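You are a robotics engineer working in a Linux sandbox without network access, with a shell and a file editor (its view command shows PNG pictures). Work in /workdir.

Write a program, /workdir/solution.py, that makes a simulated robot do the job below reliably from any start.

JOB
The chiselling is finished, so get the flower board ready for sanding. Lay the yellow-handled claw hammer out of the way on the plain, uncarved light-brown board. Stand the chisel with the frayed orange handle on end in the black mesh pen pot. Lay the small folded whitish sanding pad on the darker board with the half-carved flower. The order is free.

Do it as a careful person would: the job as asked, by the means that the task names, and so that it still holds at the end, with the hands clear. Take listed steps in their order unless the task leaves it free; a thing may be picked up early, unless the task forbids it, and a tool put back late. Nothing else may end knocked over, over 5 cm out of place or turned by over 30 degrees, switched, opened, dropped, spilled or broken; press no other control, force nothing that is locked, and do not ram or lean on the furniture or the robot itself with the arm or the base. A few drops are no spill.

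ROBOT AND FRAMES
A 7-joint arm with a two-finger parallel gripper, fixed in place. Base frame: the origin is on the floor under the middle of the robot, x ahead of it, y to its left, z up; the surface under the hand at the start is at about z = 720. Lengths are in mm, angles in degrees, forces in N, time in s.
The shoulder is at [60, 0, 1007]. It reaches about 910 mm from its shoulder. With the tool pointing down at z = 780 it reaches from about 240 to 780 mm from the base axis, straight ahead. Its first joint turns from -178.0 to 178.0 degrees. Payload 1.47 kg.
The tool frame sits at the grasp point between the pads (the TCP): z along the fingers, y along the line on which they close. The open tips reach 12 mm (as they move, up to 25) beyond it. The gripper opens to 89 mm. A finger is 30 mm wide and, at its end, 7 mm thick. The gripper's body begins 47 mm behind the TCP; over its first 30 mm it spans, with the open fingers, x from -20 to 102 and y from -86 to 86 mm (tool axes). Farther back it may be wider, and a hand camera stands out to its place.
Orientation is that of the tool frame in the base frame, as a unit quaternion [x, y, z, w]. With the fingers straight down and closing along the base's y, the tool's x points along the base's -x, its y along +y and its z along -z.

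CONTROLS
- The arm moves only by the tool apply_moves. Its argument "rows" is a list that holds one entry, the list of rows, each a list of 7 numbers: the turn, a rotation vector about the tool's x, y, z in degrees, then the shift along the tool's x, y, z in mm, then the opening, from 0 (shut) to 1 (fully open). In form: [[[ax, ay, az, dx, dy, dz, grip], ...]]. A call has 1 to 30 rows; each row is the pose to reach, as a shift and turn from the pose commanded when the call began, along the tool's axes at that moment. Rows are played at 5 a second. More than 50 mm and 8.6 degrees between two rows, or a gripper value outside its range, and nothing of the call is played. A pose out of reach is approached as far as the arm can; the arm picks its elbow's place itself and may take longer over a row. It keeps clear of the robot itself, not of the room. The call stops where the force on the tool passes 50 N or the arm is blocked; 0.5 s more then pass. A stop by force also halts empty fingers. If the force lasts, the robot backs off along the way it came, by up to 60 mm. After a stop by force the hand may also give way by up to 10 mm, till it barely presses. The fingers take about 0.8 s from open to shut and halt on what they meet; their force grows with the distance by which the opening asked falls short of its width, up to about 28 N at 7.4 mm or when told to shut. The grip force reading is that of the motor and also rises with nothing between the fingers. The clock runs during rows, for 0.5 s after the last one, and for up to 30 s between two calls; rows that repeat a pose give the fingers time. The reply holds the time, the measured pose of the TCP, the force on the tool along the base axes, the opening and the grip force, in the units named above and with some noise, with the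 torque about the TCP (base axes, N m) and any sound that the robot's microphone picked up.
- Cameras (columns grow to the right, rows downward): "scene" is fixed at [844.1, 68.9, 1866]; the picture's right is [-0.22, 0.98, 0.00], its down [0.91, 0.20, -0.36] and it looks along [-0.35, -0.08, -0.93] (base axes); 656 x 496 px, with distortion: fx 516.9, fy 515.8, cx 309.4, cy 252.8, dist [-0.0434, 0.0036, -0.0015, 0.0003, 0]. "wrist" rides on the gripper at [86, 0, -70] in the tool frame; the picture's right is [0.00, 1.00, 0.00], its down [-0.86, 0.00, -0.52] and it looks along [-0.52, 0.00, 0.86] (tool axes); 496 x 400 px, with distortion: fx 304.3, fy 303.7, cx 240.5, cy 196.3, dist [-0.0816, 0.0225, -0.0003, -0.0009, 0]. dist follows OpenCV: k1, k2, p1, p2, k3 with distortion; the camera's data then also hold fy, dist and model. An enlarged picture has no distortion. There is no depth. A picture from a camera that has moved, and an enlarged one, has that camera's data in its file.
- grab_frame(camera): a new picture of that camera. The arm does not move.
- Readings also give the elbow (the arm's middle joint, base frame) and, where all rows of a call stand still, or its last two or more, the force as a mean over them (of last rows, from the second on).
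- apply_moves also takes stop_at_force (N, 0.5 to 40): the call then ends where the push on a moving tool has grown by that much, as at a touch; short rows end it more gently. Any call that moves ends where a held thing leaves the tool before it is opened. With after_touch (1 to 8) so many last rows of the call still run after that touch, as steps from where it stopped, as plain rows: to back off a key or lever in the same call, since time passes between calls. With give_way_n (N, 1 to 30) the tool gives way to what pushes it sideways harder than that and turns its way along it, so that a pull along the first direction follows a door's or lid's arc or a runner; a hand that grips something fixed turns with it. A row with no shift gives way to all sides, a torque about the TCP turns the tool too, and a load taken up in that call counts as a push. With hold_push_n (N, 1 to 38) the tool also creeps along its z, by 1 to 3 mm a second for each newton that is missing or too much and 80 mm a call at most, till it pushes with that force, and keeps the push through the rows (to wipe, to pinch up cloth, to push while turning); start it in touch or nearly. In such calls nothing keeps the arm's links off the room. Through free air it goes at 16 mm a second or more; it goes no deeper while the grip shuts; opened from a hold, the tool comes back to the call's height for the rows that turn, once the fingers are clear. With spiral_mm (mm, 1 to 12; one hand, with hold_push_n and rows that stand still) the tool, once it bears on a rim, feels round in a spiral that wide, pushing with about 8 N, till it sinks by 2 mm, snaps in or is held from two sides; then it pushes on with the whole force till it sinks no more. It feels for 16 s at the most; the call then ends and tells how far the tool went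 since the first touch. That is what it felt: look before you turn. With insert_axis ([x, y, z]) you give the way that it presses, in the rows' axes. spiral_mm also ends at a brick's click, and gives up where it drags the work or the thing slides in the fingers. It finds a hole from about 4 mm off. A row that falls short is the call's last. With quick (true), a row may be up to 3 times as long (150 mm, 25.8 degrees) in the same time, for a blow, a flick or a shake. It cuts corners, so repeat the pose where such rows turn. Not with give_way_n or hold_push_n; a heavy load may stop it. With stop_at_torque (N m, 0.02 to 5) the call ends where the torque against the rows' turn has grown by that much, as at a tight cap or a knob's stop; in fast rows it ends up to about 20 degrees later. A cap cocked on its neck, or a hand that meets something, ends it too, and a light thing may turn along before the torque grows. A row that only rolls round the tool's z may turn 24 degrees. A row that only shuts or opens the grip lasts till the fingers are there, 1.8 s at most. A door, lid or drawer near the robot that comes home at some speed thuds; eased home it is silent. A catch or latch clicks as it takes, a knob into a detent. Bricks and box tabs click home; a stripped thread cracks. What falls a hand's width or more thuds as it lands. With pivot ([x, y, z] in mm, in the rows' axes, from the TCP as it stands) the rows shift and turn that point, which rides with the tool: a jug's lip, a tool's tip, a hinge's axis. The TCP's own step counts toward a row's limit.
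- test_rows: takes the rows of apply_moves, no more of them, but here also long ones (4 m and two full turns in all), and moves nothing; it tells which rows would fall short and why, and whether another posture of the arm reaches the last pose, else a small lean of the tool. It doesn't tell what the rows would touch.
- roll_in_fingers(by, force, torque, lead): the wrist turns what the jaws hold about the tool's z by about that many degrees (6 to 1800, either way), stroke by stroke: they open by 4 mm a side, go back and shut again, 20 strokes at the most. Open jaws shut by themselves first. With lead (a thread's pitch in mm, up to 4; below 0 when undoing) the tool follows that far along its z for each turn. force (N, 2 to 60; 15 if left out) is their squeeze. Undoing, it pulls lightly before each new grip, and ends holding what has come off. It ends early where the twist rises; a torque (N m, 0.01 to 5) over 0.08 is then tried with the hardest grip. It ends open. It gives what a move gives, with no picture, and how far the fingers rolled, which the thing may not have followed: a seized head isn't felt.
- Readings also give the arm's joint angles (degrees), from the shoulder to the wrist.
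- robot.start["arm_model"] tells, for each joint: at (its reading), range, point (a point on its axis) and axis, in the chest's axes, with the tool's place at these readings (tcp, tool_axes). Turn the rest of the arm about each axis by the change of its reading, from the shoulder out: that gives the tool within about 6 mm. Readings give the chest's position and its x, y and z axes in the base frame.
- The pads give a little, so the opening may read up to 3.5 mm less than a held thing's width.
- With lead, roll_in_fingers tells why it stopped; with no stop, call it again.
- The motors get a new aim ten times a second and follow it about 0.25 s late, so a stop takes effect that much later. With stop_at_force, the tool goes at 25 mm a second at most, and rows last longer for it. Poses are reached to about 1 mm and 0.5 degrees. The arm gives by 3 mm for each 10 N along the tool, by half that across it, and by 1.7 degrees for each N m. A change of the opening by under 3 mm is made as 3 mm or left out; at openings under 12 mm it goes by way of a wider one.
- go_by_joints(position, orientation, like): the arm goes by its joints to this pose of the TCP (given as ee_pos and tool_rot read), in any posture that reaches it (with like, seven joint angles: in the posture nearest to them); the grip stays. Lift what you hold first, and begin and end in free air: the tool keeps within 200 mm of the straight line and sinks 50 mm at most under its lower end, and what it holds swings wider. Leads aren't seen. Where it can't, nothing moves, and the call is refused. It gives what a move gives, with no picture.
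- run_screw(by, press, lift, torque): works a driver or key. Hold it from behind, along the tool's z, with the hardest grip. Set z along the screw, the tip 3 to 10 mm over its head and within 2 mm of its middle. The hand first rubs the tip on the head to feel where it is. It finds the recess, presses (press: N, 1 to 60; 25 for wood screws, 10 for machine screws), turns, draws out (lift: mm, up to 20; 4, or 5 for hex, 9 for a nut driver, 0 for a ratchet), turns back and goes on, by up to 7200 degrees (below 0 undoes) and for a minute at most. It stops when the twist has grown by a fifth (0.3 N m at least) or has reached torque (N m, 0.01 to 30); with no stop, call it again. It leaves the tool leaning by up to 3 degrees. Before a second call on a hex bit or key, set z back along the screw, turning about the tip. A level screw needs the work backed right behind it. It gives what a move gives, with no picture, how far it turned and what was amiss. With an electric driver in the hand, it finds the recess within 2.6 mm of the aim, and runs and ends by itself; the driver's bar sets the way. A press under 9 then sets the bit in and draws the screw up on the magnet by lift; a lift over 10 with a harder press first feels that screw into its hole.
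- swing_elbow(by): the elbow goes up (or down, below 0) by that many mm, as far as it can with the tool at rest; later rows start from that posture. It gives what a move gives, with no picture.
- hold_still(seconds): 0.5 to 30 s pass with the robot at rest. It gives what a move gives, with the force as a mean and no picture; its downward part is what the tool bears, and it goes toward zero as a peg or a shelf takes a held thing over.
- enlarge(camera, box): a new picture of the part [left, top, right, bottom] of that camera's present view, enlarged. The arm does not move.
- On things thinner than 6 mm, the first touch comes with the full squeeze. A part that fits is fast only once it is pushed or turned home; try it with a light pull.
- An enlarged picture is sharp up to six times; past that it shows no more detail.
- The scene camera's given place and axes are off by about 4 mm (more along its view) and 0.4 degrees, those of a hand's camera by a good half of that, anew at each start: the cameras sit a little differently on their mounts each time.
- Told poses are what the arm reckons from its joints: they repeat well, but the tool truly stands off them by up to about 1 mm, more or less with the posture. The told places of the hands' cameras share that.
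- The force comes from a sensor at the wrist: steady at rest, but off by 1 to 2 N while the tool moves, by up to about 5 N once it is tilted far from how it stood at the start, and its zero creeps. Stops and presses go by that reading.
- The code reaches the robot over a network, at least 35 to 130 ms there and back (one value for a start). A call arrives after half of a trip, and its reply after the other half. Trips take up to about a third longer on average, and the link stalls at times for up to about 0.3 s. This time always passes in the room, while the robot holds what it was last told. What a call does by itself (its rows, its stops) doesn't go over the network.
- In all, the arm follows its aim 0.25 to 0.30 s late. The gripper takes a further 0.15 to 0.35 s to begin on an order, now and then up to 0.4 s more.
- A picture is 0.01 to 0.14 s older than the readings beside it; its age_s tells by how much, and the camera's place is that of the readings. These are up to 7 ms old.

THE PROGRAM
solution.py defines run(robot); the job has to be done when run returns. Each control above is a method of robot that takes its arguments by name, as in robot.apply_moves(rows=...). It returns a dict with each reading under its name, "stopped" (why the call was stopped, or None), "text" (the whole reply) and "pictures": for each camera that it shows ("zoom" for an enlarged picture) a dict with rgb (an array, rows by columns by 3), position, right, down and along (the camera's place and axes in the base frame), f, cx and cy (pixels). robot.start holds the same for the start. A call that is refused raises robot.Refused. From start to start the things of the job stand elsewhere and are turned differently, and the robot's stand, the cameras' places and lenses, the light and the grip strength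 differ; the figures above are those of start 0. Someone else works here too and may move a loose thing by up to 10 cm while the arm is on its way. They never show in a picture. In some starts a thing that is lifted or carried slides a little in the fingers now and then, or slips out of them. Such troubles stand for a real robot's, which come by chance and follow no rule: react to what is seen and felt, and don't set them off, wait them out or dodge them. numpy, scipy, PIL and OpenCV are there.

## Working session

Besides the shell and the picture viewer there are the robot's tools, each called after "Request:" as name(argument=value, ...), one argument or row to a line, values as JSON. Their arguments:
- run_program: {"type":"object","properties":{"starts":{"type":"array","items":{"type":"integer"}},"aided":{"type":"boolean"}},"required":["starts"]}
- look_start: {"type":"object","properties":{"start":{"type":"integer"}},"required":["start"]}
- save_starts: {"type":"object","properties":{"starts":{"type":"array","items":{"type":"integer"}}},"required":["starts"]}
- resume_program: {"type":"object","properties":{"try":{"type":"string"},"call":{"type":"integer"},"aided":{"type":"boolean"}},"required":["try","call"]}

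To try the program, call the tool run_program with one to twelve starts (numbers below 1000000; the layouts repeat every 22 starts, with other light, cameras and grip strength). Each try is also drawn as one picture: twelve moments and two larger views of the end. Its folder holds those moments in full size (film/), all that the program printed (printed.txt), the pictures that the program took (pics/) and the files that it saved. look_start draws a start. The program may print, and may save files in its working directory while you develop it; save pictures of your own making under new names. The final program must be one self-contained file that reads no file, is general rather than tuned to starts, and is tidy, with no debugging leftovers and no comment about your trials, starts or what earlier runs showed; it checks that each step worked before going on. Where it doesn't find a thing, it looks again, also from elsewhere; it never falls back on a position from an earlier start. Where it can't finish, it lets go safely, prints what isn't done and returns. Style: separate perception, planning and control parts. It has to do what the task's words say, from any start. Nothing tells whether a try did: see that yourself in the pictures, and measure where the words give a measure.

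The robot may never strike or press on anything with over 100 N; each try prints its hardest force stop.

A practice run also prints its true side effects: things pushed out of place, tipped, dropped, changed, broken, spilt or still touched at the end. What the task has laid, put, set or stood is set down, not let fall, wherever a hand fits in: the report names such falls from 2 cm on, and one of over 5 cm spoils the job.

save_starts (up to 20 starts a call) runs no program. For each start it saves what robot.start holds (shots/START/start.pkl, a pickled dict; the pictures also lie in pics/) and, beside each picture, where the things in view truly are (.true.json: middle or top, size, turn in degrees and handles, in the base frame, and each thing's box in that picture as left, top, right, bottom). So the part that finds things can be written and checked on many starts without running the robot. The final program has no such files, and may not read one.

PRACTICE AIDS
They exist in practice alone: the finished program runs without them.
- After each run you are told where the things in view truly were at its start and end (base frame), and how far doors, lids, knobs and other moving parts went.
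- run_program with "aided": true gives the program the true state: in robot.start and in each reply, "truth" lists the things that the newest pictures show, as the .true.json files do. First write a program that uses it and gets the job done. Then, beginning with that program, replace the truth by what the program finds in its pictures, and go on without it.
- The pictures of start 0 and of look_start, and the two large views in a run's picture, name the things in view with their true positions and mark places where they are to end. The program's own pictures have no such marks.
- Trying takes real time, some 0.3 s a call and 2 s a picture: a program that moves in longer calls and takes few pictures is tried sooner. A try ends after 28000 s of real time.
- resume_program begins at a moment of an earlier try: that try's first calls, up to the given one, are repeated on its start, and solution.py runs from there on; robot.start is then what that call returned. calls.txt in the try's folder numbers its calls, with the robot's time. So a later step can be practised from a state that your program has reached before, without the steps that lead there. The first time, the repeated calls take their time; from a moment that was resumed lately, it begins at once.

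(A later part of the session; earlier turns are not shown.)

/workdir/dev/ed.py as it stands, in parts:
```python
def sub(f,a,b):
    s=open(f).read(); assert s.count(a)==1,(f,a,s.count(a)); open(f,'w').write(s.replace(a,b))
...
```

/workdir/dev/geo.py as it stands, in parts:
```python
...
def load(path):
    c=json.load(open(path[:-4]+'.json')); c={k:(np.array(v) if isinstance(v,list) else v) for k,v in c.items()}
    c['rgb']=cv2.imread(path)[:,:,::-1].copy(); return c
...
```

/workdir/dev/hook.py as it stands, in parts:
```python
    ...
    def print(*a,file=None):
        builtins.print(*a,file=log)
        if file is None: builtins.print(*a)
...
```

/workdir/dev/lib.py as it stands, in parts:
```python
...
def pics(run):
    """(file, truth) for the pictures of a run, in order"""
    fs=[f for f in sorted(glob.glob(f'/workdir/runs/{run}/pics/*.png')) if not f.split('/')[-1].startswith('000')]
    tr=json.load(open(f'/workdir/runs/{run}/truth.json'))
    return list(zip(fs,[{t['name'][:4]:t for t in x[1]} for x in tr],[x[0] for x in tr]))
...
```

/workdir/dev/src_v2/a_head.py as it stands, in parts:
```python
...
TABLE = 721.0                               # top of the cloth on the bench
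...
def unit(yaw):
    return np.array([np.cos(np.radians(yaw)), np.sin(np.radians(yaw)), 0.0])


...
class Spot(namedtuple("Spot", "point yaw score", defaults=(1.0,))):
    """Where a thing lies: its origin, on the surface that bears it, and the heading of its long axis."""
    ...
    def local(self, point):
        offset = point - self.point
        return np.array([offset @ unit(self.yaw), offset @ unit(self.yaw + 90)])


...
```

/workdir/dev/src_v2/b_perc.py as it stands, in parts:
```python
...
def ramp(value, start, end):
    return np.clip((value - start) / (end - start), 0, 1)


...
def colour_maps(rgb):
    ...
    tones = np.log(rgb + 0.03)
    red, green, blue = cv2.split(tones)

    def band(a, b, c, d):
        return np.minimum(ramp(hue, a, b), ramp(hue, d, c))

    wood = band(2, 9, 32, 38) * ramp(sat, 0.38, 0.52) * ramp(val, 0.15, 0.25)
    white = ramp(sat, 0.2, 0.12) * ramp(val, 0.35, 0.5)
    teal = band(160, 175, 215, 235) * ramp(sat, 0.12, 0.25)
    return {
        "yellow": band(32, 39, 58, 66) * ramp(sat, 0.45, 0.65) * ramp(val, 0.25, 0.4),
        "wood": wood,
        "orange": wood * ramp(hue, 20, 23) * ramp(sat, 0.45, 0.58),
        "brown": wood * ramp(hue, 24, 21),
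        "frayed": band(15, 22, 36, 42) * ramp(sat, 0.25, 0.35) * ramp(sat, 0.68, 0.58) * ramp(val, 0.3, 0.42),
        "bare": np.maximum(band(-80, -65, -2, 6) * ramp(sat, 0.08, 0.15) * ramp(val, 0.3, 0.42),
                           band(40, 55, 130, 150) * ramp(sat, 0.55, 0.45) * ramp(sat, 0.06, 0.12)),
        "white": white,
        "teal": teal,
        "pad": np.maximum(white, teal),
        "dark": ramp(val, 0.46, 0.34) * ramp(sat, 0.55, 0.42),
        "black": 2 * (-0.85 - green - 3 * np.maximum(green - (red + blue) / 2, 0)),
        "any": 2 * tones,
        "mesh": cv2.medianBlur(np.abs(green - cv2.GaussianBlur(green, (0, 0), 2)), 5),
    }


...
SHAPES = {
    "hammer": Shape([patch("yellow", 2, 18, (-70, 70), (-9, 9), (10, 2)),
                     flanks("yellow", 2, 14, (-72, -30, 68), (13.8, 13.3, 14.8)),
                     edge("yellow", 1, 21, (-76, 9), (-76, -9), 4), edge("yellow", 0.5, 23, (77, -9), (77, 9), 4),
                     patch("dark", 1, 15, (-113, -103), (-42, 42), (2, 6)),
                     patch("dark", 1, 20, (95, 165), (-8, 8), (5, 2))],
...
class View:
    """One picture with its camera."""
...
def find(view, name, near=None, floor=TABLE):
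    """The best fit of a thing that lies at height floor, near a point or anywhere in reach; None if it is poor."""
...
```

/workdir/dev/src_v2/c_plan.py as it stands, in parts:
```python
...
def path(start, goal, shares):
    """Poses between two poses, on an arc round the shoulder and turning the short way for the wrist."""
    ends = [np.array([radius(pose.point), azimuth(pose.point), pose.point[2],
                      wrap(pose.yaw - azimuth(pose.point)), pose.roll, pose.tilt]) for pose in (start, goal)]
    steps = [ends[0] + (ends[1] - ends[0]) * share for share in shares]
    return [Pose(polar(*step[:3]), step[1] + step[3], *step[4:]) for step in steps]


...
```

```bash
cd /workdir && cat src/c_plan.py src/d_ctrl.py
```

```text
# ------------------------------------------------------------------ planning

GRIPPER = (((-25, 110), (-25, 25), (-110, -45)), ((-22, 22), (-80, 80), (-90, -30)), ((-18, 18), (-40, 40), (-30, 25)))


class Arm:
    """The arm's kinematics."""

    def __init__(self, start):
        model = start["arm_model"]
        chest, origin = np.array(start["chest axes"]).T, np.array(start["chest position"])
        self.zero, self.limits = np.array(model["at"]), np.array(model["range"])
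        self.pivots = np.array(model["point"]) @ chest.T + origin
        hinges = np.array(model["axis"]) @ chest.T
        self.hinges = hinges / np.linalg.norm(hinges, axis=1, keepdims=True)
        self.tcp = chest @ model["tcp"] + origin
        self.tool = Rotation.from_matrix(chest @ np.array(model["tool_axes"]).T).as_matrix()

    def forward(self, joints):
        """The TCP, the tool's axes, and each joint's pivot and hinge."""
        turns = Rotation.from_rotvec(self.hinges * (np.array(joints) - self.zero)[:, None], degrees=True).as_matrix()
        rotation, shift, pivots, hinges = np.eye(3), np.zeros(3), [], []
        for pivot, hinge, step in zip(self.pivots, self.hinges, turns):
            pivots.append(rotation @ pivot + shift)
            hinges.append(rotation @ hinge)
            shift, rotation = shift + rotation @ (pivot - step @ pivot), rotation @ step
        return rotation @ self.tcp + shift, rotation @ self.tool, np.array(pivots), np.array(hinges)

    def solve(self, pose, joints=None):
        """Joint angles for a pose, found from the given ones or from an upright elbow; None if out of reach."""
        bearing = azimuth(pose.point)
        joints = np.array([bearing, 35, 0, 80, 0, 50, wrap(bearing - pose.yaw)] if joints is None else joints, float)
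        goal = pose.axes
        for _ in range(40):
            tcp, axes, pivots, hinges = self.forward(joints)
            error = np.r_[(pose.point - tcp) / 300, Rotation.from_matrix(goal @ axes.T).as_rotvec()]
            if np.linalg.norm(error) < 0.003:
                return joints
            jacobian = np.hstack([np.cross(hinges, tcp - pivots) / 300, hinges]).T
            step = jacobian.T @ np.linalg.solve(jacobian @ jacobian.T + 0.002 * np.eye(6), error)
            step = np.degrees(step) * min(1, 0.4 / np.abs(step).max())
            joints = np.clip(joints + step, self.limits[:, 0] + 5, self.limits[:, 1] - 5)
        return None

    def reaches(self, poses):
        """Whether the arm can take these poses one after the other, with some reach to spare."""
        joints = None
        for pose in poses:
            joints = self.solve(pose.moved(8 * unit(azimuth(pose.point))), joints)
            if joints is None:
                return False
        return True

    def solids(self, joints):
        """Convex solids that cover the arm and the gripper."""
        tcp, axes, pivots, _ = self.forward(joints)
        ball = np.array([v / np.linalg.norm(v) for v in np.array(list(product((-1, 0, 1), repeat=3))) if v.any()])
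        chain = [at_height(pivots[0], TABLE), *pivots[[0, 3, 4, 6]], tcp - 110 * axes[:, 2]]
        links = [np.vstack([a + size * ball, b + size * ball])
                 for a, b, size in zip(chain, chain[1:], (75, 85, 85, 75, 55))]
        return links + [tcp + box(*sides) @ axes.T for sides in GRIPPER]


Grip = namedtuple("Grip", "alongs width height clearance turns tilts outline")
Column = namedtuple("Column", "point radius top")

# Where along a thing it may be taken, its width and the height of its axis there, how near the fingertips come to
# what it lies on, the tool's turns and tilts that suit it, and its outline as boxes (along, half width).
GRIPS = {
    "hammer": Grip((-59,), 28, 13, 3.0, (0, 180), (-10, 25), (((-127, -77), 70), ((-77, 183), 18))),
    "chisel": Grip((9, 0, 18), 30, 15, 2.5, (180,), (-10, 10), (((CHISEL_BUTT, CHISEL_TIP), 19),)),
    "pad": Grip((0, 10, -10), 29, 4, 4.0, (0, 180), (-5, 10), (((-70, 70), 17),)),
}
HOVER, NEAR, CARRY = 120.0, 45.0, 50.0                          # heights over a grasp
TRAVEL_Z = 1060.0
PARKS = [Pose(polar(400, angle, TRAVEL_Z), angle) for angle in (-75, -110)]
LOOKOUTS = [Pose(polar(480, angle, TRAVEL_Z), angle, 0, tilt) for tilt in (40, 5) for angle in (-40, 0, 40, 80)]


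def finger_solids(pose, opening):
    """Convex solids that cover the two fingers."""
    half = opening / 2
    parts = [((-17, 17), (half - 1, half + 11), (-15, fingertip_reach(opening) + 2)),
             ((-17, 17), (half - 1, half + 17), (-15, 8)), ((-17, 17), (half - 1, half + 45), (-47, -14))]
    return [pose.point + (box(*part) * (1, side, 1)) @ pose.axes.T for part in parts for side in (1, -1)]


def chisel_solids(pose, hold):
    """Convex solids that cover the held chisel."""
    circle = np.array([unit(angle)[[2, 0, 1]] for angle in range(0, 360, 30)])
    parts = [np.vstack([size * circle + (along, 0, 0) for along in ends])
             for ends, size in (((CHISEL_BUTT, -40), 20), ((-40, 66), 17), ((66, CHISEL_TIP), 8))]
    return [pose.point + (hold.place(0) + part @ hold.axes.T) @ pose.axes.T for part in parts]


def outline(name, spot):
    """Convex solids that cover a thing."""
    return [np.array([spot.place(*corner) for corner in box(along, (-half, half), (0, 30))])
            for along, half in GRIPS[name].outline]


def pot_column(pot, filled):
    """The room taken by the pot, with or without the chisel leaning in it."""
    return Column(pot.point, 90, 940) if filled else Column(pot.point, POT_RADIUS + 8, POT_RIM + 8)


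def touches(points, column):
    """Whether any of some points is within a column."""
    return bool(np.any((flat_distance(points.T, column.point) < column.radius) & (points[:, 2] < column.top)))


def gripper_points(pose):
    """Points that fill the gripper."""
    points = np.vstack([box(*[np.linspace(*side, 5) for side in sides]) for sides in GRIPPER])
    return pose.point + points @ pose.axes.T


def path(start, goal, shares):
    """Poses between two poses, on an arc round the shoulder and turning the short way for the wrist."""
    ends = [np.array([radius(pose.point), azimuth(pose.point), pose.point[2],
                      wrap(pose.yaw - azimuth(pose.point)), pose.roll, pose.tilt]) for pose in (start, goal)]
    steps = [ends[0] + (ends[1] - ends[0]) * share for share in shares]
    return [Pose(polar(*step[:3]), step[1] + step[3], *step[4:]) for step in steps]


def with_tips_at(pose, openings, z):
    """A pose moved along the fingers until the lowest fingertip comes down to z at any of these openings."""
    corners = np.vstack([box((-15, 15), (-width / 2 - 7, width / 2 + 7), [fingertip_reach(width)])
                         for width in openings])
    return pose.backed((pose.point[2] + (corners @ pose.axes[2]).min() - z) / pose.axes[2, 2])


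def grasps(spot, grip, along, gaps):
    """Poses for grasping a thing with the given gaps to its left and right, the most upright first."""
    middle = spot.place(along, (gaps[0] - gaps[1]) / 2, grip.height)
    bearing = azimuth(middle)
    options = []
    for spin, skew, roll, tilt in product(grip.turns, (0, -15, 15), range(-30, 31, 5),
                                          range(grip.tilts[0], grip.tilts[1] + 1, 5)):
        pose = Pose(middle, spot.yaw + spin + skew, roll, tilt)
        twist = abs(wrap(pose.yaw - bearing))
        if twist < 168 and (twist > 150 or not skew):
            options.append((np.hypot(roll, 0.7 * tilt) + abs(skew) + twist / 100, pose))
    for _, pose in sorted(options, key=lambda option: option[0]):
        if radius(middle) < 650 or pose.axes[:, 2] @ unit(bearing) > -0.01:
            clearance = max(2.0, grip.clearance - abs(pose.roll) / 4)
            yield with_tips_at(pose, (grip.width, grip.width + sum(gaps)), spot.point[2] + clearance)


def above(pose, height):
    """A pose for looking at a grasp from above; near the end of the arm's reach it is drawn in a little."""
    inward = np.clip(radius(pose.point) - 660, 0, 25) * height / HOVER
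    return pose.backed(height).moved(-inward * unit(azimuth(pose.point)))


class Load(namedtuple("Load", "name grasp spot")):
    """A thing in the hand, with the pose in which it was grasped and the spot where it lay."""

    def spot_at(self, pose):
        spin = pose.yaw - self.grasp.yaw
        return Spot(pose.point + turn(UP, spin) @ (self.spot.point - self.grasp.point), self.spot.yaw + spin)

    def pose_for(self, spot):
        spin = wrap(spot.yaw - self.spot.yaw)
        point = spot.point + turn(UP, spin) @ (self.grasp.point - self.spot.point)
        return self.grasp._replace(point=point, yaw=self.grasp.yaw + spin)

    def points(self, pose):
        """Points that fill the gripper and the thing's underside."""
        spot = self.spot_at(pose)
        under = [spot.place(*point) for along, half in GRIPS[self.name].outline
                 for point in box(np.linspace(*along, 8), np.linspace(-half - 8, half + 8, 5), [-12])]
        return np.vstack([under, gripper_points(pose)])


def laying_poses(load, board):
    """Poses that lay a held thing along a board, the best first."""
    shifts = {"hammer": (-12, -25, -38), "pad": (0, -40, 40)}[load.name]
    yaws = sorted((board.yaw, board.yaw + 180), key=lambda yaw: abs(wrap(yaw - load.spot.yaw)))
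    poses = [load.pose_for(Spot(at_height(board.point + shift * unit(yaw), BOARD_TOP), yaw))
             for yaw in yaws for shift in shifts]
    return [pose for pose in poses if abs(wrap(pose.yaw - azimuth(pose.point))) < 160]


def route(load, start, goal, column):
    """Poses that carry a thing from one pose to another: low, or over the column if that is in the way."""
    poses = [start, goal]
    for z in np.arange(start.point[2], TRAVEL_Z, 15):
        poses = [pose._replace(point=at_height(pose.point, max(z, pose.point[2]))) for pose in (start, goal)]
        if not any(touches(load.points(pose), column) for pose in path(*poses, np.linspace(0, 1, 25))):
            break
    return poses if poses[0].point[2] > start.point[2] else poses[1:]


def rests_on(name, spot, board_name, board):
    """Whether a thing's weight is well within a board, and the thing with it."""
    offsets = np.array([board.local(spot.place(along)) for along in (GRIPS[name].alongs[0] - 10, 30)])
    return bool(np.all(np.abs(offsets) < np.array(BOARD_SIZES[board_name]) / 2 - 20))


Insertion = namedtuple("Insertion", "level look near over down")
LEAN = 4.5                                  # of the chisel when it is let go, away from the hand
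TIP_OFFSET = 8.0                            # from the pot's middle, as the chisel goes in
TO_RIM, NUDGE = 11.5, 7.5                   # its way from there to the rim, and on for sure contact


def chisel_hold(load):
    """How the chisel sits in the fingers just after the grasp."""
    middle, tip = (load.grasp.axes.T @ (load.spot.place(*point) - load.grasp.point)
                   for point in ((0, 0, 15), (CHISEL_TIP, 0, 7)))
    pitch = np.arctan2(tip[2] - middle[2], middle[0] - tip[0])
    return Hold(middle[2] + middle[0] * np.tan(pitch), middle[0] / np.cos(pitch), np.degrees(pitch))


def standing_pose(hold, pot, yaw):
    """The pose in which the held chisel stands on the pot's floor, clear of the rim."""
    pose = Pose(pot.point + TIP_OFFSET * unit(yaw) + UP, yaw, 0, 90 - hold.pitch - LEAN)
    return pose.moved(-pose.axes @ hold.place(CHISEL_TIP))


def withdrawal(pose):
    """Poses that take the open hand from the standing chisel: down first, so that the palm cannot hook its butt."""
    low = pose.moved(-24 * UP)
    return low, low.moved(-140 * unit(pose.yaw))


def insertions(hold, pot, start):
    """Ways to turn the chisel tip down and lower it into the pot, the best first.

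    Halfway through the turn the pot is in the wrist camera's sight.
    """
    bearing = azimuth(pot.point)
    station = bearing - np.clip(bearing - azimuth(start.point), 38, 50)
    for twist in (90, 70, 50, 105):
        level = Pose(polar(520, station, TABLE + 85), station + twist - 15)
        look = Pose(at_height(pot.point - 205 * unit(bearing + 90), TABLE + 210), bearing + 47, 0, 50)
        down = standing_pose(hold, pot, bearing + twist)
        over = down.moved((POT_RIM - TABLE + 25) * UP)
        yield Insertion(level, look, over.moved(-75 * unit(down.yaw)), over, down)


# ------------------------------------------------------------------ control

class Trouble(Exception):
    """A step went wrong in a way that starting it afresh may mend."""


class Hand:
    """Moves the arm and the fingers, and keeps the newest readings."""

    def __init__(self, robot, arm):
        self.robot, self.arm = robot, arm
        self.reading = robot.start
        self.opening = 89.0
        self.holding = False

    @property
    def pose(self):
        return Pose.of(self.reading["ee_pos"], Rotation.from_quat(self.reading["tool_rot"]).as_matrix())

    def play(self, rows, guard=None):
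        """Play rows; tell whether the guard ended them. Any other stop is trouble."""
        options = {"stop_at_force": guard} if guard else {}
        try:
            self.reading = self.robot.apply_moves(rows=[np.array(rows, float).tolist()], **options)
        except self.robot.Refused as refusal:
            raise Trouble(f"a move was refused: {refusal}") from refusal
        stopped = self.reading["stopped"] or ""
        if self.holding and ("left the tool" in stopped or self.reading["width"] < 15):
            self.holding = False
            raise Trouble("it slipped out of the fingers")
        if stopped and not (guard and "as much as was asked" in stopped):
            raise Trouble(f"the arm was {stopped}")
        return bool(stopped)

    def move(self, goal, speed=200.0, guard=None):
        """Go to a pose, at speed in mm/s; with a guard, stop at that force and tell whether it came."""
        start = self.pose
        poses = path(start, goal, np.linspace(0, 1, 9))
        length = sum(np.linalg.norm(b.point - a.point) for a, b in zip(poses, poses[1:]))
        angle = sum(np.degrees(Rotation.from_matrix(a.axes.T @ b.axes).magnitude()) for a, b in zip(poses, poses[1:]))
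        count = int(max(5 * length / speed, angle / 7) * (1 if guard else 1.5)) + 1
        if count > 30:
            return self.move(poses[4], speed, guard) or self.move(goal, speed, guard)
        shares = np.arange(1, count + 1) / count
        poses = path(start, goal, shares if guard else shares ** 2 * (3 - 2 * shares))
        frame = start.axes.T
        return self.play([[*Rotation.from_matrix(frame @ pose.axes).as_rotvec(degrees=True),
                           *frame @ (pose.point - start.point), self.opening / 89] for pose in poses], guard)

    def set_fingers(self, *openings):
        self.opening = openings[-1]
        self.play([[0] * 6 + [opening / 89] for opening in openings])

    def let_go(self, *openings):
        self.holding = False
        self.set_fingers(*openings)

    def wait(self, seconds):
        self.reading = self.robot.hold_still(seconds=seconds)

    def travel(self, goal):
        """Take the empty hand to a pose, passing high over everything."""
        def high(pose):
            return pose._replace(point=polar(min(radius(pose.point), 520), azimuth(pose.point), TRAVEL_Z))

        if self.pose.point[2] < TRAVEL_Z - 30:
            self.move(high(self.pose))
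        over = high(goal)
        joints = self.arm.solve(over)
        try:
            self.reading = self.robot.go_by_joints(
                position=over.point.tolist(), orientation=Rotation.from_matrix(over.axes).as_quat().tolist(),
                **({} if joints is None else {"like": joints.tolist()}))
        except self.robot.Refused:
            self.move(over)
        if np.linalg.norm(self.pose.point - goal.point) > 3:
            self.move(goal)


class Eyes:
    """Takes pictures, with the robot's own parts left out and the cameras' errors corrected as far as known."""

    def __init__(self, robot, arm, hand):
        self.robot, self.arm, self.hand = robot, arm, hand
        self.scene_shift = np.zeros(3)
        self.wrist_error = wrist_camera_error(View(robot.start["pictures"]["wrist"]), hand.pose, robot.start["width"])

    def scene(self, held=()):
        view = View(self.robot.grab_frame(camera="scene")["pictures"]["scene"])
        view.position += self.scene_shift
        view.hide([*self.arm.solids(self.hand.reading["joint angles"]), *held])
        return view

    def wrist(self):
        view = View(self.robot.grab_frame(camera="wrist")["pictures"]["wrist"])
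        view.position -= self.hand.pose.axes @ self.wrist_error
        view.hide(finger_solids(self.hand.pose, self.hand.reading["width"]))
        return view
```

```bash
cd /workdir && cat src/e_job.py; cat dev/build.sh dev/hook.py dev/ed.py
```

```text
# ------------------------------------------------------------------ the job

PLACES = {"hammer": "plain board", "chisel": "pot", "pad": "flower board"}      # in the order of the work
ATTEMPTS = 6


class Job:
    """The steps of the job."""

    def __init__(self, robot):
        self.arm = Arm(robot.start)
        self.hand = Hand(robot, self.arm)
        self.eyes = Eyes(robot, self.arm, self.hand)
        self.spots = {}
        self.chisel_stands = False
        self.trail = []

    def survey(self):
        """Look at everything afresh, with the arm out of the way."""
        self.hand.travel(PARKS[0])
        view = self.eyes.scene()
        kept = {"pot": self.spots["pot"]} if self.chisel_stands else {}
        self.spots = kept | {name: spot for name in SHAPES if (spot := find(view, name))}
        if "pot" in self.spots and standing_chisel([view], self.spots["pot"])[2] > 0.6:
            self.chisel_stands = True
        elif "chisel" in self.spots:
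            self.chisel_stands = False

    def search(self, names):
        """Look from elsewhere for those of these things that the survey did not show."""
        for index, pose in enumerate(PARKS[1:] + LOOKOUTS):
            missing = [name for name in names if name not in self.spots]
            if missing:
                self.hand.travel(pose)
                view = self.eyes.wrist() if index else self.eyes.scene()
                self.spots.update({name: spot for name in missing if (spot := find(view, name))})
        for name in names:
            if name not in self.spots:
                raise Trouble(f"the {name} is nowhere to be seen")

    def is_done(self, name):
        place = PLACES[name]
        if name == "chisel":
            return self.chisel_stands
        return {name, place} <= set(self.spots) and rests_on(name, self.spots[name], place, self.spots[place])

    def put_away(self, name):
        self.search([name, PLACES[name], "pot"])
        if name == "chisel":
            self.stand_chisel()
        elif not self.is_done(name):
            self.lay(name, PLACES[name])

    @property
    def column(self):
        return pot_column(self.spots["pot"], self.chisel_stands)

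    def look_at(self, name, spot):
        """A thing's spot as the wrist camera sees it now, and that view."""
        view = self.eyes.wrist()
        seen = find(view, name, spot.point, spot.point[2])
        if seen:
            floor = BOARD_TOP if lies_on_board(view, seen, GRIPS[name]) else TABLE
            seen = seen if floor == seen.point[2] else find(view, name, seen.point, floor)
        if not seen:
            raise Trouble(f"the {name} is no longer where it was")
        return seen, view

    def correct_scene_camera(self, name, seen):
        """Take a small difference between the two cameras as the scene camera's error."""
        shift = at_height(seen.point - self.spots[name].point, 0)
        if seen.point[2] == TABLE and np.linalg.norm(self.eyes.scene_shift + shift) < 28:
            self.eyes.scene_shift += shift
            self.spots = {key: spot._replace(point=spot.point + shift) for key, spot in self.spots.items()}

    def plan_grasp(self, name, spot, view, suits):
        """A grasp that is in reach, clear of the pot and suits what follows, and how wide to open for it."""
        grip = GRIPS[name]
        rooms = {along: finger_room(view, spot, grip, along) if view else np.full(2, 30) for along in grip.alongs}
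        for along in sorted(grip.alongs, key=lambda along: -min(rooms[along].min(), 16)):
            gaps = np.clip((rooms[along] - 7) / 2, 2.5, 9)
            for pose in grasps(spot, grip, along, gaps):
                poses = [above(pose, HOVER), pose, pose.moved(CARRY * UP)]
                if not any(touches(gripper_points(each), self.column) for each in poses) \
                        and self.arm.reaches(poses) and suits(Load(name, pose, spot)):
                    return pose, grip.width + gaps.sum()
        raise Trouble(f"the {name} is out of reach")

    def pick(self, name, suits=lambda load: True):
        """Close in on a thing under the wrist camera, grasp it and lift it a little."""
        hand, spot = self.hand, self.spots[name]
        grasp, hand.opening = self.plan_grasp(name, spot, None, suits)
        hand.travel(above(grasp, HOVER))
        height = HOVER
        for look in range(6):
            seen, view = self.look_at(name, spot)
            if look == 0:
                self.correct_scene_camera(name, seen)
            settled = flat_distance(seen.point, spot.point) < (8 if height == NEAR else 30)
            settled = settled and abs(wrap(seen.yaw - spot.yaw)) < 10
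            spot = seen
            grasp, hand.opening = self.plan_grasp(name, spot, view, suits)
            if settled and height == NEAR:
                break
            height = NEAR if settled else HOVER
            hand.move(above(grasp, height))
        else:
            raise Trouble(f"the {name} does not keep still")
        hand.move(grasp.backed(NEAR - 10), speed=60)
        if hand.move(grasp, speed=15, guard=5) and hand.pose.point[2] > grasp.point[2] + 2:
            raise Trouble(f"a finger met something beside the {name}")
        self.close_on(name, spot)
        self.trail = [hand.pose]
        self.carry(hand.pose.moved(CARRY * UP), speed=50)
        return Load(name, self.trail[0], spot)

    def close_on(self, name, spot):
        """Shut the fingers on a thing, on the soft pad only as far as needed, and check by feel that they have it."""
        hand, width, opening = self.hand, GRIPS[name].width, self.hand.opening
        for squeeze in (3, 4.5, 6, 8) if name == "pad" else (width,):
            hand.set_fingers(width + 4, width - squeeze, width - squeeze)
            if hand.reading["grip_force"] > 3:
                break
        if name == "hammer" and hand.reading["width"] > width + 3:
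            hand.set_fingers(opening, opening)
            hand.move(hand.pose.moved(5 * unit(spot.yaw)), speed=20, guard=5)
            hand.set_fingers(0, 0)
        if hand.reading["grip_force"] <= 3 or not -7 < hand.reading["width"] - width < 3.5:
            raise Trouble(f"the fingers did not close on the {name} as they should")
        hand.holding = True

    def carry(self, *poses, speed=120.0):
        """Move with a thing in the hand, keeping the way for a return."""
        for pose in poses:
            self.hand.move(pose, speed)
            self.trail.append(pose)

    def set_down(self, name, pose):
        """Lower the held thing to a pose, or until it comes to rest, and open the fingers."""
        hand, width = self.hand, GRIPS[name].width
        hand.move(pose.moved(22 * UP), speed=60)
        hand.move(pose, speed=6, guard=5 if name == "pad" else 10)
        hand.let_go(width + 8, width + 22)
        if name == "pad":
            self.shed_pad()

    def shed_pad(self):
        """The pad's edge can catch on a fingertip; free it before the hand rises.

        While the pad keeps to one finger, that finger is wiped down past it, and at last it is left to hang a little.
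        """
        hand = self.hand
        pose = hand.pose
        floor = BOARD_TOP if pose.point[2] > BOARD_TOP + 20 else TABLE
        for height in (2, 2, 2, 35, 45, 55):
            hand.move(with_tips_at(pose, [hand.opening], floor + 15), speed=30)
            seen = find(self.eyes.wrist(), "pad", pose.point, floor)
            aside = seen.local(pose.point)[1] * unit(seen.yaw + 90) if seen else np.zeros(3)
            if seen and np.linalg.norm(aside) < 6:
                return
            hand.move(with_tips_at(pose, [hand.opening], floor + height), speed=12, guard=15)
            hand.wait(0.5 if height < 15 else 10)
            pose = hand.pose.moved(-aside)
            hand.move(pose, speed=20, guard=8)

    def recover(self, name):
        """Put back whatever is still held and draw the hand away."""
        hand = self.hand
        try:
            if hand.holding:
                for pose in self.trail[:0:-1]:
                    hand.move(pose, speed=120)
                self.set_down(name, self.trail[0])
        except Trouble as trouble:
            print(f"{name}: while putting it back, {trouble}")
        hand.let_go(min(max(hand.reading["width"] + 12, hand.opening), 89))
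        if hand.pose.point[2] < TRAVEL_Z - 100:
            hand.move(hand.pose.backed(70), speed=60)

    def lay(self, name, board):
        """Lay a thing on a board, following the board if that is moved meanwhile."""
        hand = self.hand

        def laying_pose(load):
            return next((pose for pose in laying_poses(load, self.spots[board])
                         if not touches(load.points(pose), self.column)
                         and self.arm.reaches([pose.moved(CARRY * UP), pose])), None)

        load = self.pick(name, suits=lambda load: laying_pose(load) is not None)
        lifted = hand.pose
        for _ in range(3):
            view = self.eyes.scene(outline(name, load.spot_at(lifted)))
            for key in (board, "pot"):
                self.spots[key] = find(view, key, self.spots[key].point) or self.spots[key]
            goal = laying_pose(load)
            if goal is None:
                raise Trouble(f"the {board} is out of reach")
            self.carry(*route(load, lifted, goal.moved(33 * UP), self.column))
            if not has_moved(self.eyes.scene(outline(name, load.spot_at(hand.pose))), board, self.spots[board], 22):
                break
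            self.carry(*route(load, hand.pose, lifted, self.column))
        else:
            raise Trouble(f"the {board} does not keep still")
        self.set_down(name, goal)
        hand.move(hand.pose.backed(NEAR), speed=50)

    def plan_insertion(self, hold):
        for way in insertions(hold, self.spots["pot"], self.trail[0]):
            if self.arm.reaches([*way, *withdrawal(way.down)]):
                return way
        raise Trouble("the pot is out of reach")

    def check_hold(self, view, hold):
        hold = held_chisel(view, self.hand.pose, hold)
        if hold is None:
            raise Trouble("the chisel sits badly in the fingers")
        return hold

    def sight_pot(self, hold):
        """With the chisel in the hand, find the pot again, from close by if possible; gives the hold as it is now."""
        for _ in range(3):
            expected = self.spots["pot"]
            self.carry(self.plan_insertion(hold).look)
            view = self.eyes.wrist()
            hold = self.check_hold(view, hold)
            view.hide(chisel_solids(self.hand.pose, hold))
            pot = find(view, "pot", expected.point) or find(self.eyes.scene(), "pot", expected.point)
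            self.spots["pot"] = pot or expected
            if pot and flat_distance(pot.point, expected.point) < 25:
                return hold
        raise Trouble("it is not clear where the pot stands")

    def lower_into_pot(self, hold):
        """Lower the chisel into the pot, making sure that this is still there; gives the pose for standing it."""
        hand, sighted = self.hand, None
        for _ in range(4):
            hold = self.sight_pot(hold)
            pot, way = self.spots["pot"], self.plan_insertion(hold)
            self.carry(way.near, way.over)
            if not hand.move(way.down.moved(25 * UP), speed=25, guard=4):
                view = self.eyes.wrist()
                if shows_mesh(view, hand.pose) or sighted and flat_distance(sighted.point, pot.point) < 8:
                    return standing_pose(self.check_hold(view, hold), pot, way.down.yaw)
            sighted = pot
            self.carry(way.over, way.near)
        raise Trouble("the chisel does not go into the pot")

    def rest_on_rim(self, down):
        """Stand the tip on the pot's floor and bring the chisel up against the rim.

        It is top-heavy: with any gap left it would swing onto the rim and its tip would skid across the floor.
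        """
        hand, ahead = self.hand, unit(down.yaw)
        hand.move(down.moved(14 * UP), speed=15, guard=4)
        if not hand.move(down.moved(-10 * UP), speed=5, guard=2):
            raise Trouble("the chisel did not reach the bottom of the pot")
        hand.move(hand.pose.moved(2 * UP), speed=10)
        hand.move(hand.pose.moved((TO_RIM + NUDGE) * ahead), speed=10, guard=5)
        hand.move(hand.pose.moved(-6 * UP), speed=5, guard=2)
        self.spots["pot"] = Spot(self.spots["pot"].point + NUDGE * ahead, 0)

    def stand_chisel(self):
        """Stand the chisel in the pot, tip down."""
        hand = self.hand
        load = self.pick("chisel")
        hold = chisel_hold(load)
        self.carry(*route(load, hand.pose, self.plan_insertion(hold).level, self.column))
        self.rest_on_rim(self.lower_into_pot(hold))
        hand.let_go(33, 36, 36)
        hand.set_fingers(44, 52, 62, 75, 89)
        low, away = withdrawal(hand.pose)
        hand.move(low, speed=25, guard=5)
        hand.move(away, speed=60)
        self.chisel_stands = standing_chisel([self.eyes.wrist()], self.spots["pot"])[2] > 0.45


def run(robot):
    job = Job(robot)
    attempts = dict.fromkeys(PLACES, 0)
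    try:
        job.survey()
        while pending := [name for name in PLACES if not job.is_done(name) and attempts[name] < ATTEMPTS]:
            name = pending[0]
            attempts[name] += 1
            try:
                job.put_away(name)
            except Trouble as trouble:
                print(f"{name}: {trouble}")
                job.recover(name)
            job.survey()
    except Trouble as trouble:
        print(f"giving up: {trouble}")
    undone = [f"the {name} is not at the {place}" for name, place in PLACES.items() if not job.is_done(name)]
    print("not done: " + "; ".join(undone) if undone else "done")
cd /workdir; cat src/a_head.py src/b_perc.py src/c_plan.py src/d_ctrl.py src/e_job.py > solution.py
[ "$1" = dev ] && cat dev/hook.py >> solution.py
python3 -c "import ast;ast.parse(open('/workdir/solution.py').read())"; wc -l solution.py


# ---- dev hook
_run=run
def run(robot):
    log=open('log.txt','w'); truth=[]
    import json, builtins, pickle
    np.set_printoptions(precision=1,suppress=True,legacy='1.25')
    last={}
    class Spy:
        def __getattr__(s,k):
            a=getattr(robot,k)
            if k in('start','Refused'): return a
            def f(**kw):
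                r=a(**kw); s.n=getattr(s,'__dict__').get('n',0)+1
                if 'ee_pos' in r and k!='grab_frame':
                    p=Pose.of(r['ee_pos'],Rotation.from_quat(r['tool_rot']).as_matrix()); last['p']=p
                    print(s.n,k[:5],len(kw['rows'][0]) if 'rows' in kw else '',kw.get('stop_at_force',''),'t',r['time'],r['ee_pos'],'o %.0f %.0f %.0f'%(wrap(p.yaw),p.roll,p.tilt),'F',r['ft_force'],'T',r['torque'],'w',r['width'],r['grip_force'],'q',[round(v) for v in r['joint angles']],(r['stopped'] or '')[:70],[x for x in r if 'reach' in x or 'sound' in x or 'heard' in x] or '',file=log)
                else:
                    print(s.n,k,kw,file=log)
                    if 'truth' in r:
                        truth.append((s.n,r['truth']))
                        print('      ',' '.join(f"{t['name'][:6]} {t['centre']} {t.get('yaw')} {t.get('tilt')};" for t in r['truth'] if t['name'][:4] in('claw','flat','fold','pen ','prac','half')),file=log)
                return r
            return f
    G=globals()
    def spy(name,show):
        fn=G[name]
        def g(*a,**k):
            r=fn(*a,**k); print('    ',name,show(a,r),file=log); return r
        G[name]=g
    spy('find',lambda a,f:(a[1],f and (f.point.round(1),round(f.yaw,1),round(f.score,2))))
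    spy('held_chisel',lambda a,h:(np.array(a[2]),h and np.array(h)))
    spy('standing_chisel',lambda a,r:((r[0]-a[1].point).round(),round(np.degrees(np.arccos(r[1][2]))),round(r[2],2)))
    spy('wrist_camera_error',lambda a,r:r)
    spy('has_moved',lambda a,r:(a[1],r))
    spy('shows_mesh',lambda a,r:r)
    _co=Job.close_on
    def close_on(self,name,spot):
        _co(self,name,spot)
        if name=='chisel': held_chisel(self.eyes.wrist(),self.hand.pose,chisel_hold(Load(name,self.hand.pose,spot)))
    Job.close_on=close_on
    def print(*a,file=None):
        builtins.print(*a,file=log)
        if file is None: builtins.print(*a)
    G['print']=print
    if 'wrist' not in robot.start.get('pictures',{}) or robot.start['width']<80:
        r=robot.apply_moves(rows=[[[0,0,0,0,0,0,1]]]); r['pictures']=robot.grab_frame(camera='wrist')['pictures']; robot.start={**robot.start,**r}
    st={k:v for k,v in robot.start.items() if k!='pictures'}; st['pictures']={'wrist':{k:v for k,v in robot.start['pictures']['wrist'].items()}}
    pickle.dump(st,open('start.pkl','wb'))
    try: _run(Spy())
    finally: log.close(); json.dump(truth,open('truth.json','w'))
def sub(f,a,b):
    s=open(f).read(); assert s.count(a)==1,(f,a,s.count(a)); open(f,'w').write(s.replace(a,b))
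def between(f,a,b,new):
    s=open(f).read(); i=s.index(a); j=s.index(b,i) if b else len(s); open(f,'w').write(s[:i]+new+s[j:])
A,P,C,D,J,H='src/a_head.py','src/b_perc.py','src/c_plan.py','src/d_ctrl.py','src/e_job.py','dev/hook.py'
```

```bash
cd /workdir && cat dev/ov.py dev/t9.py dev/t10.py dev/t17.py dev/t8.py; cat dev/lg.sh dev/ch.sh dev/sh.py; ls runs | tail -40; nproc
```

```text
# overlay of held fits: ov.py run...
exec(open('dev/lib.py').read())
def wrist_pics(run):
    st=pickle.load(open(f'runs/{run}/start.pkl','rb'))
    err=wrist_camera_error(View(st['pictures']['wrist']),Pose.of(st['ee_pos'],Rotation.from_quat(st['tool_rot']).as_matrix()),st['width'])
    fs=[f for f in sorted(glob.glob(f'runs/{run}/pics/*wrist.png')) if not f.split('/')[-1].startswith('000')]
    L=open(f'runs/{run}/log.txt').read().split('\n'); idx=[i for i,l in enumerate(L) if "grab_frame {'camera': 'wrist'}" in l]
    for f,i in zip(fs,idx):
        j=i+1
        while j<len(L) and not re.match(r'\d+ ',L[j]): j+=1
        pic=load(f); p,A=tool_of(pic,st); pic['position']=np.array(pic['position'])-A@err
        yield int(L[i].split()[0]),pic,Pose.of(p,A),L[i+1:j],err
if __name__=='__main__':
  rows=[]
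  for run in sys.argv[1:]:
    ims=[]
    for n,pic,pose,lines,err in wrist_pics(run):
        l=[x for x in lines if 'held_chisel' in x]
        if not l: continue
        nums=[float(x) for x in re.findall(r'-?\d+\.\d*',l[0])]; v=View(pic); h=held_chisel(v,pose,Hold(*nums[:3])) or Hold(*nums[:3])
        im=cv2.resize(pic['rgb'],None,fx=2,fy=2,interpolation=cv2.INTER_CUBIC)
        for p in HELD_CHISEL+[patch('any',1,0,(149,149),(-4,4),(1,3))]:
            P=pose.point+(h.place(0)+p.points@h.axes.T)@pose.axes.T
            for q in v.project(P): cv2.circle(im,tuple(int(x) for x in q*2+0.5),2,(0,255,0) if p.normals is not None else (0,0,255),-1)
        im=im[50:800,280:700].copy(); cv2.putText(im,f'{run[4:]} {n} {np.array(h)}',(5,20),0,0.6,(255,255,255),2); ims.append(im)
    print(run,err); rows.append(np.hstack((ims+[ims[0]*0]*3)[:3] if len(ims)<3 else ims[-3:]))
  cv2.imwrite('dev/o.png',np.vstack(rows)[:,:,::-1])
exec(open('dev/lib.py').read())
import os
base=SHAPES['chisel']
def variants():
    yield 'old',base
    for w in (1,1.5):
        yield f'fr{w}',base._replace(probes=base.probes+[patch("frayed", w, 24, (-57, -47), (-8, 8), (3, 3))])
    yield 'fr+',base._replace(probes=base.probes+[patch("frayed", 1, 24, (-57, -47), (-8, 8), (3, 3)),patch("dark", 1, 21, (55, 62), (-3, 3), (2, 2))])
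L=[]
for run in sorted(os.listdir('runs')):
    if not os.path.exists(f'runs/{run}/truth.json') or run<'018': continue
    for f,t,n in pics(run):
        if 'flat' not in t or t['flat']['centre'][2]>760: continue
        pic=load(f); c=np.array(t['flat']['centre']); y=t['flat']['yaw']; p=c-44*unit(y); p[2]=TABLE
        if 'wrist' in f:
            d=p-np.array(pic['position']); 
            if np.hypot(*d[:2])>130 or -d[2]<125: continue
            if np.linalg.norm(np.array(pic['right'])-unit(y+90))>0.5 and np.linalg.norm(np.array(pic['right'])+unit(y+90))>0.5: continue
        elif n>5 and 'start4' not in run: continue
        L.append((run,n,f,pic,p,y))
for run,n,f,pic,p,y in L:
    v=View(pic); out=f'{run} {n:3d} {f[-9:-4]}'
    for k,s in variants():
        SHAPES['chisel']=s._replace(threshold=0,yaws=y+np.arange(-18,19,6)); a=find(v,'chisel',p)
        SHAPES['chisel']=s._replace(threshold=0,yaws=y+180+np.arange(-18,19,6)); b=find(v,'chisel',p)
        if a and b: out+=f' | {k} {a.score:.2f} {b.score:.2f} {Spot(p,y).local(a.point)}'
    print(out)
exec(open('dev/lib.py').read())
import os
for n in SHAPES: SHAPES[n]=SHAPES[n]._replace(threshold=0)
for run in sorted(os.listdir('runs')):
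    if not os.path.exists(f'runs/{run}/truth.json') or run<'012': continue
    P=[p for p in pics(run) if 'scene' in p[0]]
    if not P: continue
    f,t,n=P[-1]; v=View(load(f)); a=find(v,'chisel'); b=find(v,'pad')
    print(run,t.get('flat',{}).get('centre'),a and (a.point[:2],round(a.score,2)),'| pad',t.get('fold',{}).get('centre'),b and (b.point[:2],round(b.score,2)))
exec(open('dev/ov.py').read().split("if __name__")[0])
import os
SHAPES['pad']=SHAPES['pad']._replace(threshold=0)
for run in sorted(os.listdir('runs')):
    if run<'025' or not os.path.exists(f'runs/{run}/log.txt'): continue
    for n,pic,pose,lines,err in wrist_pics(run):
        if lines and any("find ('pad'" in l and '738.' in l for l in lines) and pose.point[2]<785:
            v=View(pic); v.hide(finger_solids(pose,51)); F=[find(v,'pad',pose.point,BOARD_TOP+h) for h in (0,4,8,12)]
            print(run,n,'z %.0f'%pose.point[2],'off',F[0].local(pose.point),' '.join('%.2f'%f.score for f in F),[re.findall(r'folded \[[^]]*\]',l) for l in lines if 'folded' in l],flush=True)
for n,pic,pose,lines,err in wrist_pics('031_start56'):
    if n==59:
        v=View(pic); v.hide(finger_solids(pose,48)); SHAPES['chisel']=sh=SHAPES['chisel']._replace(threshold=0); f=find(v,'chisel',pose.point); print(f)
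        print([(q.colour,q.weight,'%.2f'%v.match([q],f.point[None],turn(UP,f.yaw)[None],[3])[0][0]) for q in sh.probes])
        rgb=balanced(pic['rgb'].astype(np.float32)/255); u=v.project(np.array([f.place(a,0,z) for a,z in((0,25),(30,25),(42,22),(58,21),(90,9),(130,7))])).astype(int); print(np.round([[c[y,x] for c in hue_sat_val(rgb)] for x,y in u],2).tolist())
exec(open('dev/lib.py').read())
S=pickle.load(open('dev/held2.pkl','rb')); V=[View(s[1]) for s in S]; rng=np.random.default_rng(1)
for k in range(4):
  E=[]
  for v,(name,pic,pose,c,pitch) in zip(V,S):
    if '026' in name: pitch-=100
    h0=Hold(*(np.array(Hold(13,9,3) if 'start4' not in name or name.endswith(' 44') else Hold(13,17,3))+rng.uniform(-1,1,3)*(1+k)))
    pose=Pose(*pose).moved(rng.normal(0,0.3,3))
    h=held_chisel(v,pose,h0); e=h.place(43)-c
    if pose[3]>40 and 'start4' not in name and abs(pitch)<13: E.append([e[0],e[2],h.pitch-pitch])
  print(np.mean(E,0),np.std(E,0),np.abs(E).max(0))
# usage: lg.sh rundir from to
sed -E 's/np.float64//g; s/array//g; s/ +/ /g; s/ q \[[^]]*\]//; s/grab_frame \{.camera.: .(.*).\}/pic \1/' $1/log.txt | awk -v a=$2 -v b=$3 '/^[0-9]+ /{n=$1} n>=a && n<=b' | grep -v "^ claw h\|^ flat c\|^ pen po\|^ folded" | cut -c1-170
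# chisel part of logs
for r in "$@"; do echo == $r; grep -B3 -E "held_chisel|shows_mesh|standing_chisel" $r/log.txt | grep -E "held_chisel|shows_mesh|standing_chisel|flat c|^[0-9]+ apply" | sed -E 's/np.float64//g; s/array//g; s/ +/ /g; s/ F \[.*//; s/.*(flat c[^;]*;)[^p]*(pen po[^;]*;).*/   \1 \2/' | cut -c1-120; done
# sh.py run:n run:n ... : montage of pictures taken at these calls
exec(open('dev/lib.py').read())
ims=[]
for a in sys.argv[1:]:
    run,n=a.split(':'); fs=[f for f in sorted(glob.glob(f'runs/{run}/pics/*.png')) if not f.split('/')[-1].startswith('000')]
    ns=[l.split()[0] for l in open(f'runs/{run}/log.txt') if 'grab_frame' in l]
    im=cv2.imread(fs[ns.index(n)]); im=cv2.resize(im,(620,500)); cv2.putText(im,a,(5,20),0,0.6,(255,255,255),2); ims.append(im)
if len(ims)%2 and len(ims)>1: ims.append(ims[0]*0)
cv2.imwrite('dev/o.png',np.vstack([np.hstack(ims[i:i+2]) for i in range(0,len(ims),2)]))
009_start0
010_start0
011_start0
012_start0
012_start1
012_start2
013_start0
014_start0
015_start0
016_start0
017_start0
018_start0
018_start2
019_start0
020_start0
021_start0
022_start0
023_start0
024_start0
025_start3
025_start4
025_start5
025_start6
026_start51
026_start52
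026_start53
026_start54
027_start55
027_start56
027_start57
027_start58
027_start59
027_start60
028_start51
029_start51
030_start51
031_start51
031_start56
031_start60
031_start61
2
```

```bash
cd /workdir && cat dev/lib.py && python3 - <<'E'
exec(open('dev/ed.py').read())
sub(P,'''    teal = band(160, 175, 215, 235) * ramp(sat, 0.12, 0.25)
''','''    teal = band(160, 175, 215, 235) * ramp(sat, 0.12, 0.25)
    dark = ramp(val, 0.46, 0.34) * ramp(sat, 0.55, 0.42)
''')
sub(P,'''        "dark": ramp(val, 0.46, 0.34) * ramp(sat, 0.55, 0.42),
''','''        "dark": dark,
        "steel": np.maximum(dark, ramp(sat, 0.19, 0.13) * ramp(val, 0.8, 0.65)),
''')
E
bash dev/build.sh
cat > dev/t18.py <<'E'
exec(open('dev/lib.py').read())
import os
base=SHAPES['chisel']
def variants():
    yield 'dark',base
    yield 'steel',base._replace(probes=[p._replace(colour='steel') if p.colour=='dark' else p for p in base.probes])
L=[]
for run in sorted(os.listdir('runs')):
    if not os.path.exists(f'runs/{run}/truth.json') or run<'025': continue
    for f,t,n in pics(run):
        if 'flat' not in t or t['flat']['centre'][2]>760: continue
        pic=load(f); c=np.array(t['flat']['centre']); y=t['flat']['yaw']; p=c-44*unit(y); p[2]=TABLE
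        if 'wrist' in f:
            d=p-np.array(pic['position']); 
            if np.hypot(*d[:2])>130 or -d[2]<125: continue
            if np.linalg.norm(np.array(pic['right'])-unit(y+90))>0.5 and np.linalg.norm(np.array(pic['right'])+unit(y+90))>0.5: continue
        elif n>5: continue
        L.append((run,n,f,pic,p,y))
for run,n,f,pic,p,y in L:
    v=View(pic); out=f'{run} {n:3d} {f[-9:-4]}'
    for k,s in variants():
        SHAPES['chisel']=s._replace(threshold=0,yaws=y+np.arange(-18,19,6)); a=find(v,'chisel',p)
        SHAPES['chisel']=s._replace(threshold=0,yaws=y+180+np.arange(-18,19,6)); b=find(v,'chisel',p)
        if a and b: out+=f' | {k} {a.score:.2f} {b.score:.2f} {Spot(p,y).local(a.point)}'
    print(out,flush=True)
E
time python3 dev/t18.py
```

```text
import sys,pickle,json,glob,re,numpy as np,cv2
for f in ('a_head','b_perc','c_plan'): exec(open(f'/workdir/src/{f}.py').read())
sys.path.insert(0,'/workdir/dev')
from mont import mont
from geo import load, ortho
np.set_printoptions(precision=1,suppress=True,linewidth=200)
def tool_of(pic,start):
    """tool point and axes for a wrist picture, from the start's mount"""
    A0=Rotation.from_quat(start['tool_rot']).as_matrix(); p0=np.array(start['ee_pos']); c=start['pictures']['wrist']
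    C0=np.array([c[k] for k in('right','down','along')]).T; C=np.array([pic[k] for k in('right','down','along')]).T
    A=Rotation.from_matrix(C@C0.T@A0).as_matrix(); return np.array(pic['position'])-A@(A0.T@(np.array(c['position'])-p0)),A
def run_start(run):
    s=int(run.split('start')[1]); 
    try: return pickle.load(open(f'/workdir/shots/{s}/start.pkl','rb'))
    except FileNotFoundError: return None
def pics(run):
    """(file, truth) for the pictures of a run, in order"""
    fs=[f for f in sorted(glob.glob(f'/workdir/runs/{run}/pics/*.png')) if not f.split('/')[-1].startswith('000')]
    tr=json.load(open(f'/workdir/runs/{run}/truth.json'))
    return list(zip(fs,[{t['name'][:4]:t for t in x[1]} for x in tr],[x[0] for x in tr]))
def truth_spots(things):
    o={}
    for t in things:
        n=t['name']
        if n.startswith('claw'): y=t['yaw']-90; o['hammer']=(np.array(t['centre'])-28*unit(y)-6*unit(y+90),y)
        if n.startswith('flat c'): o['chisel']=(np.array(t['centre'])-44*unit(t['yaw']),t['yaw'])
        if n.startswith('pen pot'): o['pot']=(np.array(t['centre']),0)
        if n.startswith('practice'): o['plain board']=(np.array(t['centre']),t['yaw'])
        if n.startswith('half'): o['flower board']=(np.array(t['centre']),t['yaw'])
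        if n.startswith('folded'):
            C=np.array(t['corners']); a=C[0]+C[3]-C[1]-C[2]; o['pad']=(C.mean(0),np.degrees(np.arctan2(a[1],a[0])))
    return o
1082 solution.py
025_start3   2 scene | dark 0.94 0.62 [ 3.2 -2.4] | steel 0.94 0.63 [ 3.2 -2.4]
025_start3  24 wrist | dark 0.92 0.71 [-0.9 -1.4] | steel 0.92 0.71 [-0.9 -1.4]
025_start3  26 wrist | dark 0.92 0.67 [-1.2 -0.7] | steel 0.92 0.67 [-1.2 -0.7]
025_start4   2 scene | dark 0.94 0.64 [-5.6 -2.2] | steel 0.94 0.67 [-5.6 -2.2]
025_start4  38 wrist | dark 0.94 0.67 [-5.  -1.5] | steel 0.94 0.67 [-5.  -1.5]
025_start4  40 wrist | dark 0.93 0.66 [-5.2 -1.2] | steel 0.93 0.66 [-5.2 -1.2]
025_start4  54 wrist | dark 0.85 0.62 [ 1.5 -0.2] | steel 0.85 0.62 [ 1.5 -0.2]
025_start4  56 wrist | dark 0.82 0.75 [ 5.8 -1.4] | steel 0.82 0.75 [ 5.8 -1.4]
025_start4  59 wrist | dark 0.85 0.53 [-0.2  2.2] | steel 0.85 0.53 [-0.2  2.2]
025_start4  62 wrist | dark 0.82 0.62 [ 1.2 -1.1] | steel 0.82 0.62 [ 1.2 -1.1]
025_start4  64 wrist | dark 0.79 0.74 [ 5.5 -1.5] | steel 0.79 0.74 [ 5.5 -1.5]
025_start4  77 wrist | dark 0.84 0.63 [ 1.2 -0.5] | steel 0.84 0.63 [ 1.2 -0.5]
025_start4  79 wrist | dark 0.83 0.76 [ 4.9 -0.6] | steel 0.83 0.76 [ 4.9 -0.6]
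025_start5   2 scene | dark 0.94 0.63 [-2.   0.1] | steel 0.94 0.64 [-2.   0.1]
025_start5  24 wrist | dark 0.93 0.64 [-1.1 -2.1] | steel 0.93 0.64 [-1.1 -2.1]
025_start5  26 wrist | dark 0.90 0.66 [-2.  -1.8] | steel 0.90 0.66 [-2.  -1.8]
025_start6   2 scene | dark 0.96 0.61 [  2.7 -22. ] | steel 0.96 0.62 [  2.7 -22. ]
025_start6  24 wrist | dark 0.93 0.65 [3.5 0.1] | steel 0.93 0.65 [3.5 0.1]
025_start6  26 wrist | dark 0.92 0.63 [3.4 1.2] | steel 0.92 0.63 [3.4 1.2]
031_start51   2 scene | dark 0.94 0.62 [6.4 6.7] | steel 0.94 0.63 [6.5 7. ]
031_start51  24 wrist | dark 0.94 0.73 [-2.1  1.2] | steel 0.94 0.73 [-2.1  1.2]
031_start51  26 wrist | dark 0.93 0.72 [-1.   1.3] | steel 0.93 0.72 [-1.   1.3]
031_start56   2 scene | dark 0.94 0.63 [ 2.3 -2.2] | steel 0.94 0.63 [ 2.3 -2.2]
031_start56  24 wrist | dark 0.94 0.65 [-1.5 -3.6] | steel 0.94 0.65 [-1.5 -3.6]
031_start56  26 wrist | dark 0.92 0.65 [-1.5 -3.4] | steel 0.92 0.65 [-1.5 -3.4]
031_start56  39 wrist | dark 0.94 0.67 [-2.1 -3. ] | steel 0.94 0.67 [-2.1 -3. ]
031_start56  41 wrist | dark 0.92 0.61 [-1.1 -2.7] | steel 0.92 0.61 [-1.1 -2.7]
031_start56  57 wrist | dark 0.94 0.77 [-3.1 -3.7] | steel 0.94 0.77 [-2.9 -3.8]
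031_start56  59 wrist | dark 0.72 0.67 [-3.2 -4. ] | steel 0.82 0.67 [-3.1 -3.8]
031_start56  67 wrist | dark 0.94 0.74 [-3.  -4.4] | steel 0.94 0.74 [-2.8 -4.4]
031_start56  69 wrist | dark 0.72 0.69 [-4.5 -4. ] | steel 0.81 0.69 [-2.9 -3.8]
031_start56  77 wrist | dark 0.94 0.75 [-3.  -4.2] | steel 0.94 0.75 [-3.  -4.2]
031_start56  79 wrist | dark 0.73 0.69 [-3.2 -4.4] | steel 0.82 0.69 [-3.2 -4.4]
031_start56  87 wrist | dark 0.94 0.76 [-3.2 -4.4] | steel 0.94 0.76 [-2.8 -4.4]
031_start56  89 wrist | dark 0.72 0.69 [-4.3 -4.4] | steel 0.81 0.69 [-3.2 -4.2]
031_start60   2 scene | dark 0.93 0.60 [-5.   0.8] | steel 0.93 0.61 [-5.   0.8]
031_start60  24 wrist | dark 0.92 0.70 [-2.1  0.5] | steel 0.92 0.70 [-2.1  0.5]
031_start60  26 wrist | dark 0.92 0.65 [-1.6  0.6] | steel 0.92 0.65 [-1.6  0.6]
031_start61   2 scene | dark 0.94 0.62 [ 7.6 -3.7] | steel 0.94 0.63 [ 7.6 -3.7]
031_start61  24 wrist | dark 0.94 0.63 [-4.9 -0.3] | steel 0.94 0.63 [-4.9 -0.3]
031_start61  26 wrist | dark 0.89 0.64 [-6.6 -1. ] | steel 0.89 0.64 [-6.6 -1. ]
real	0m23.307s
user	0m23.243s
sys	0m0.151s
```

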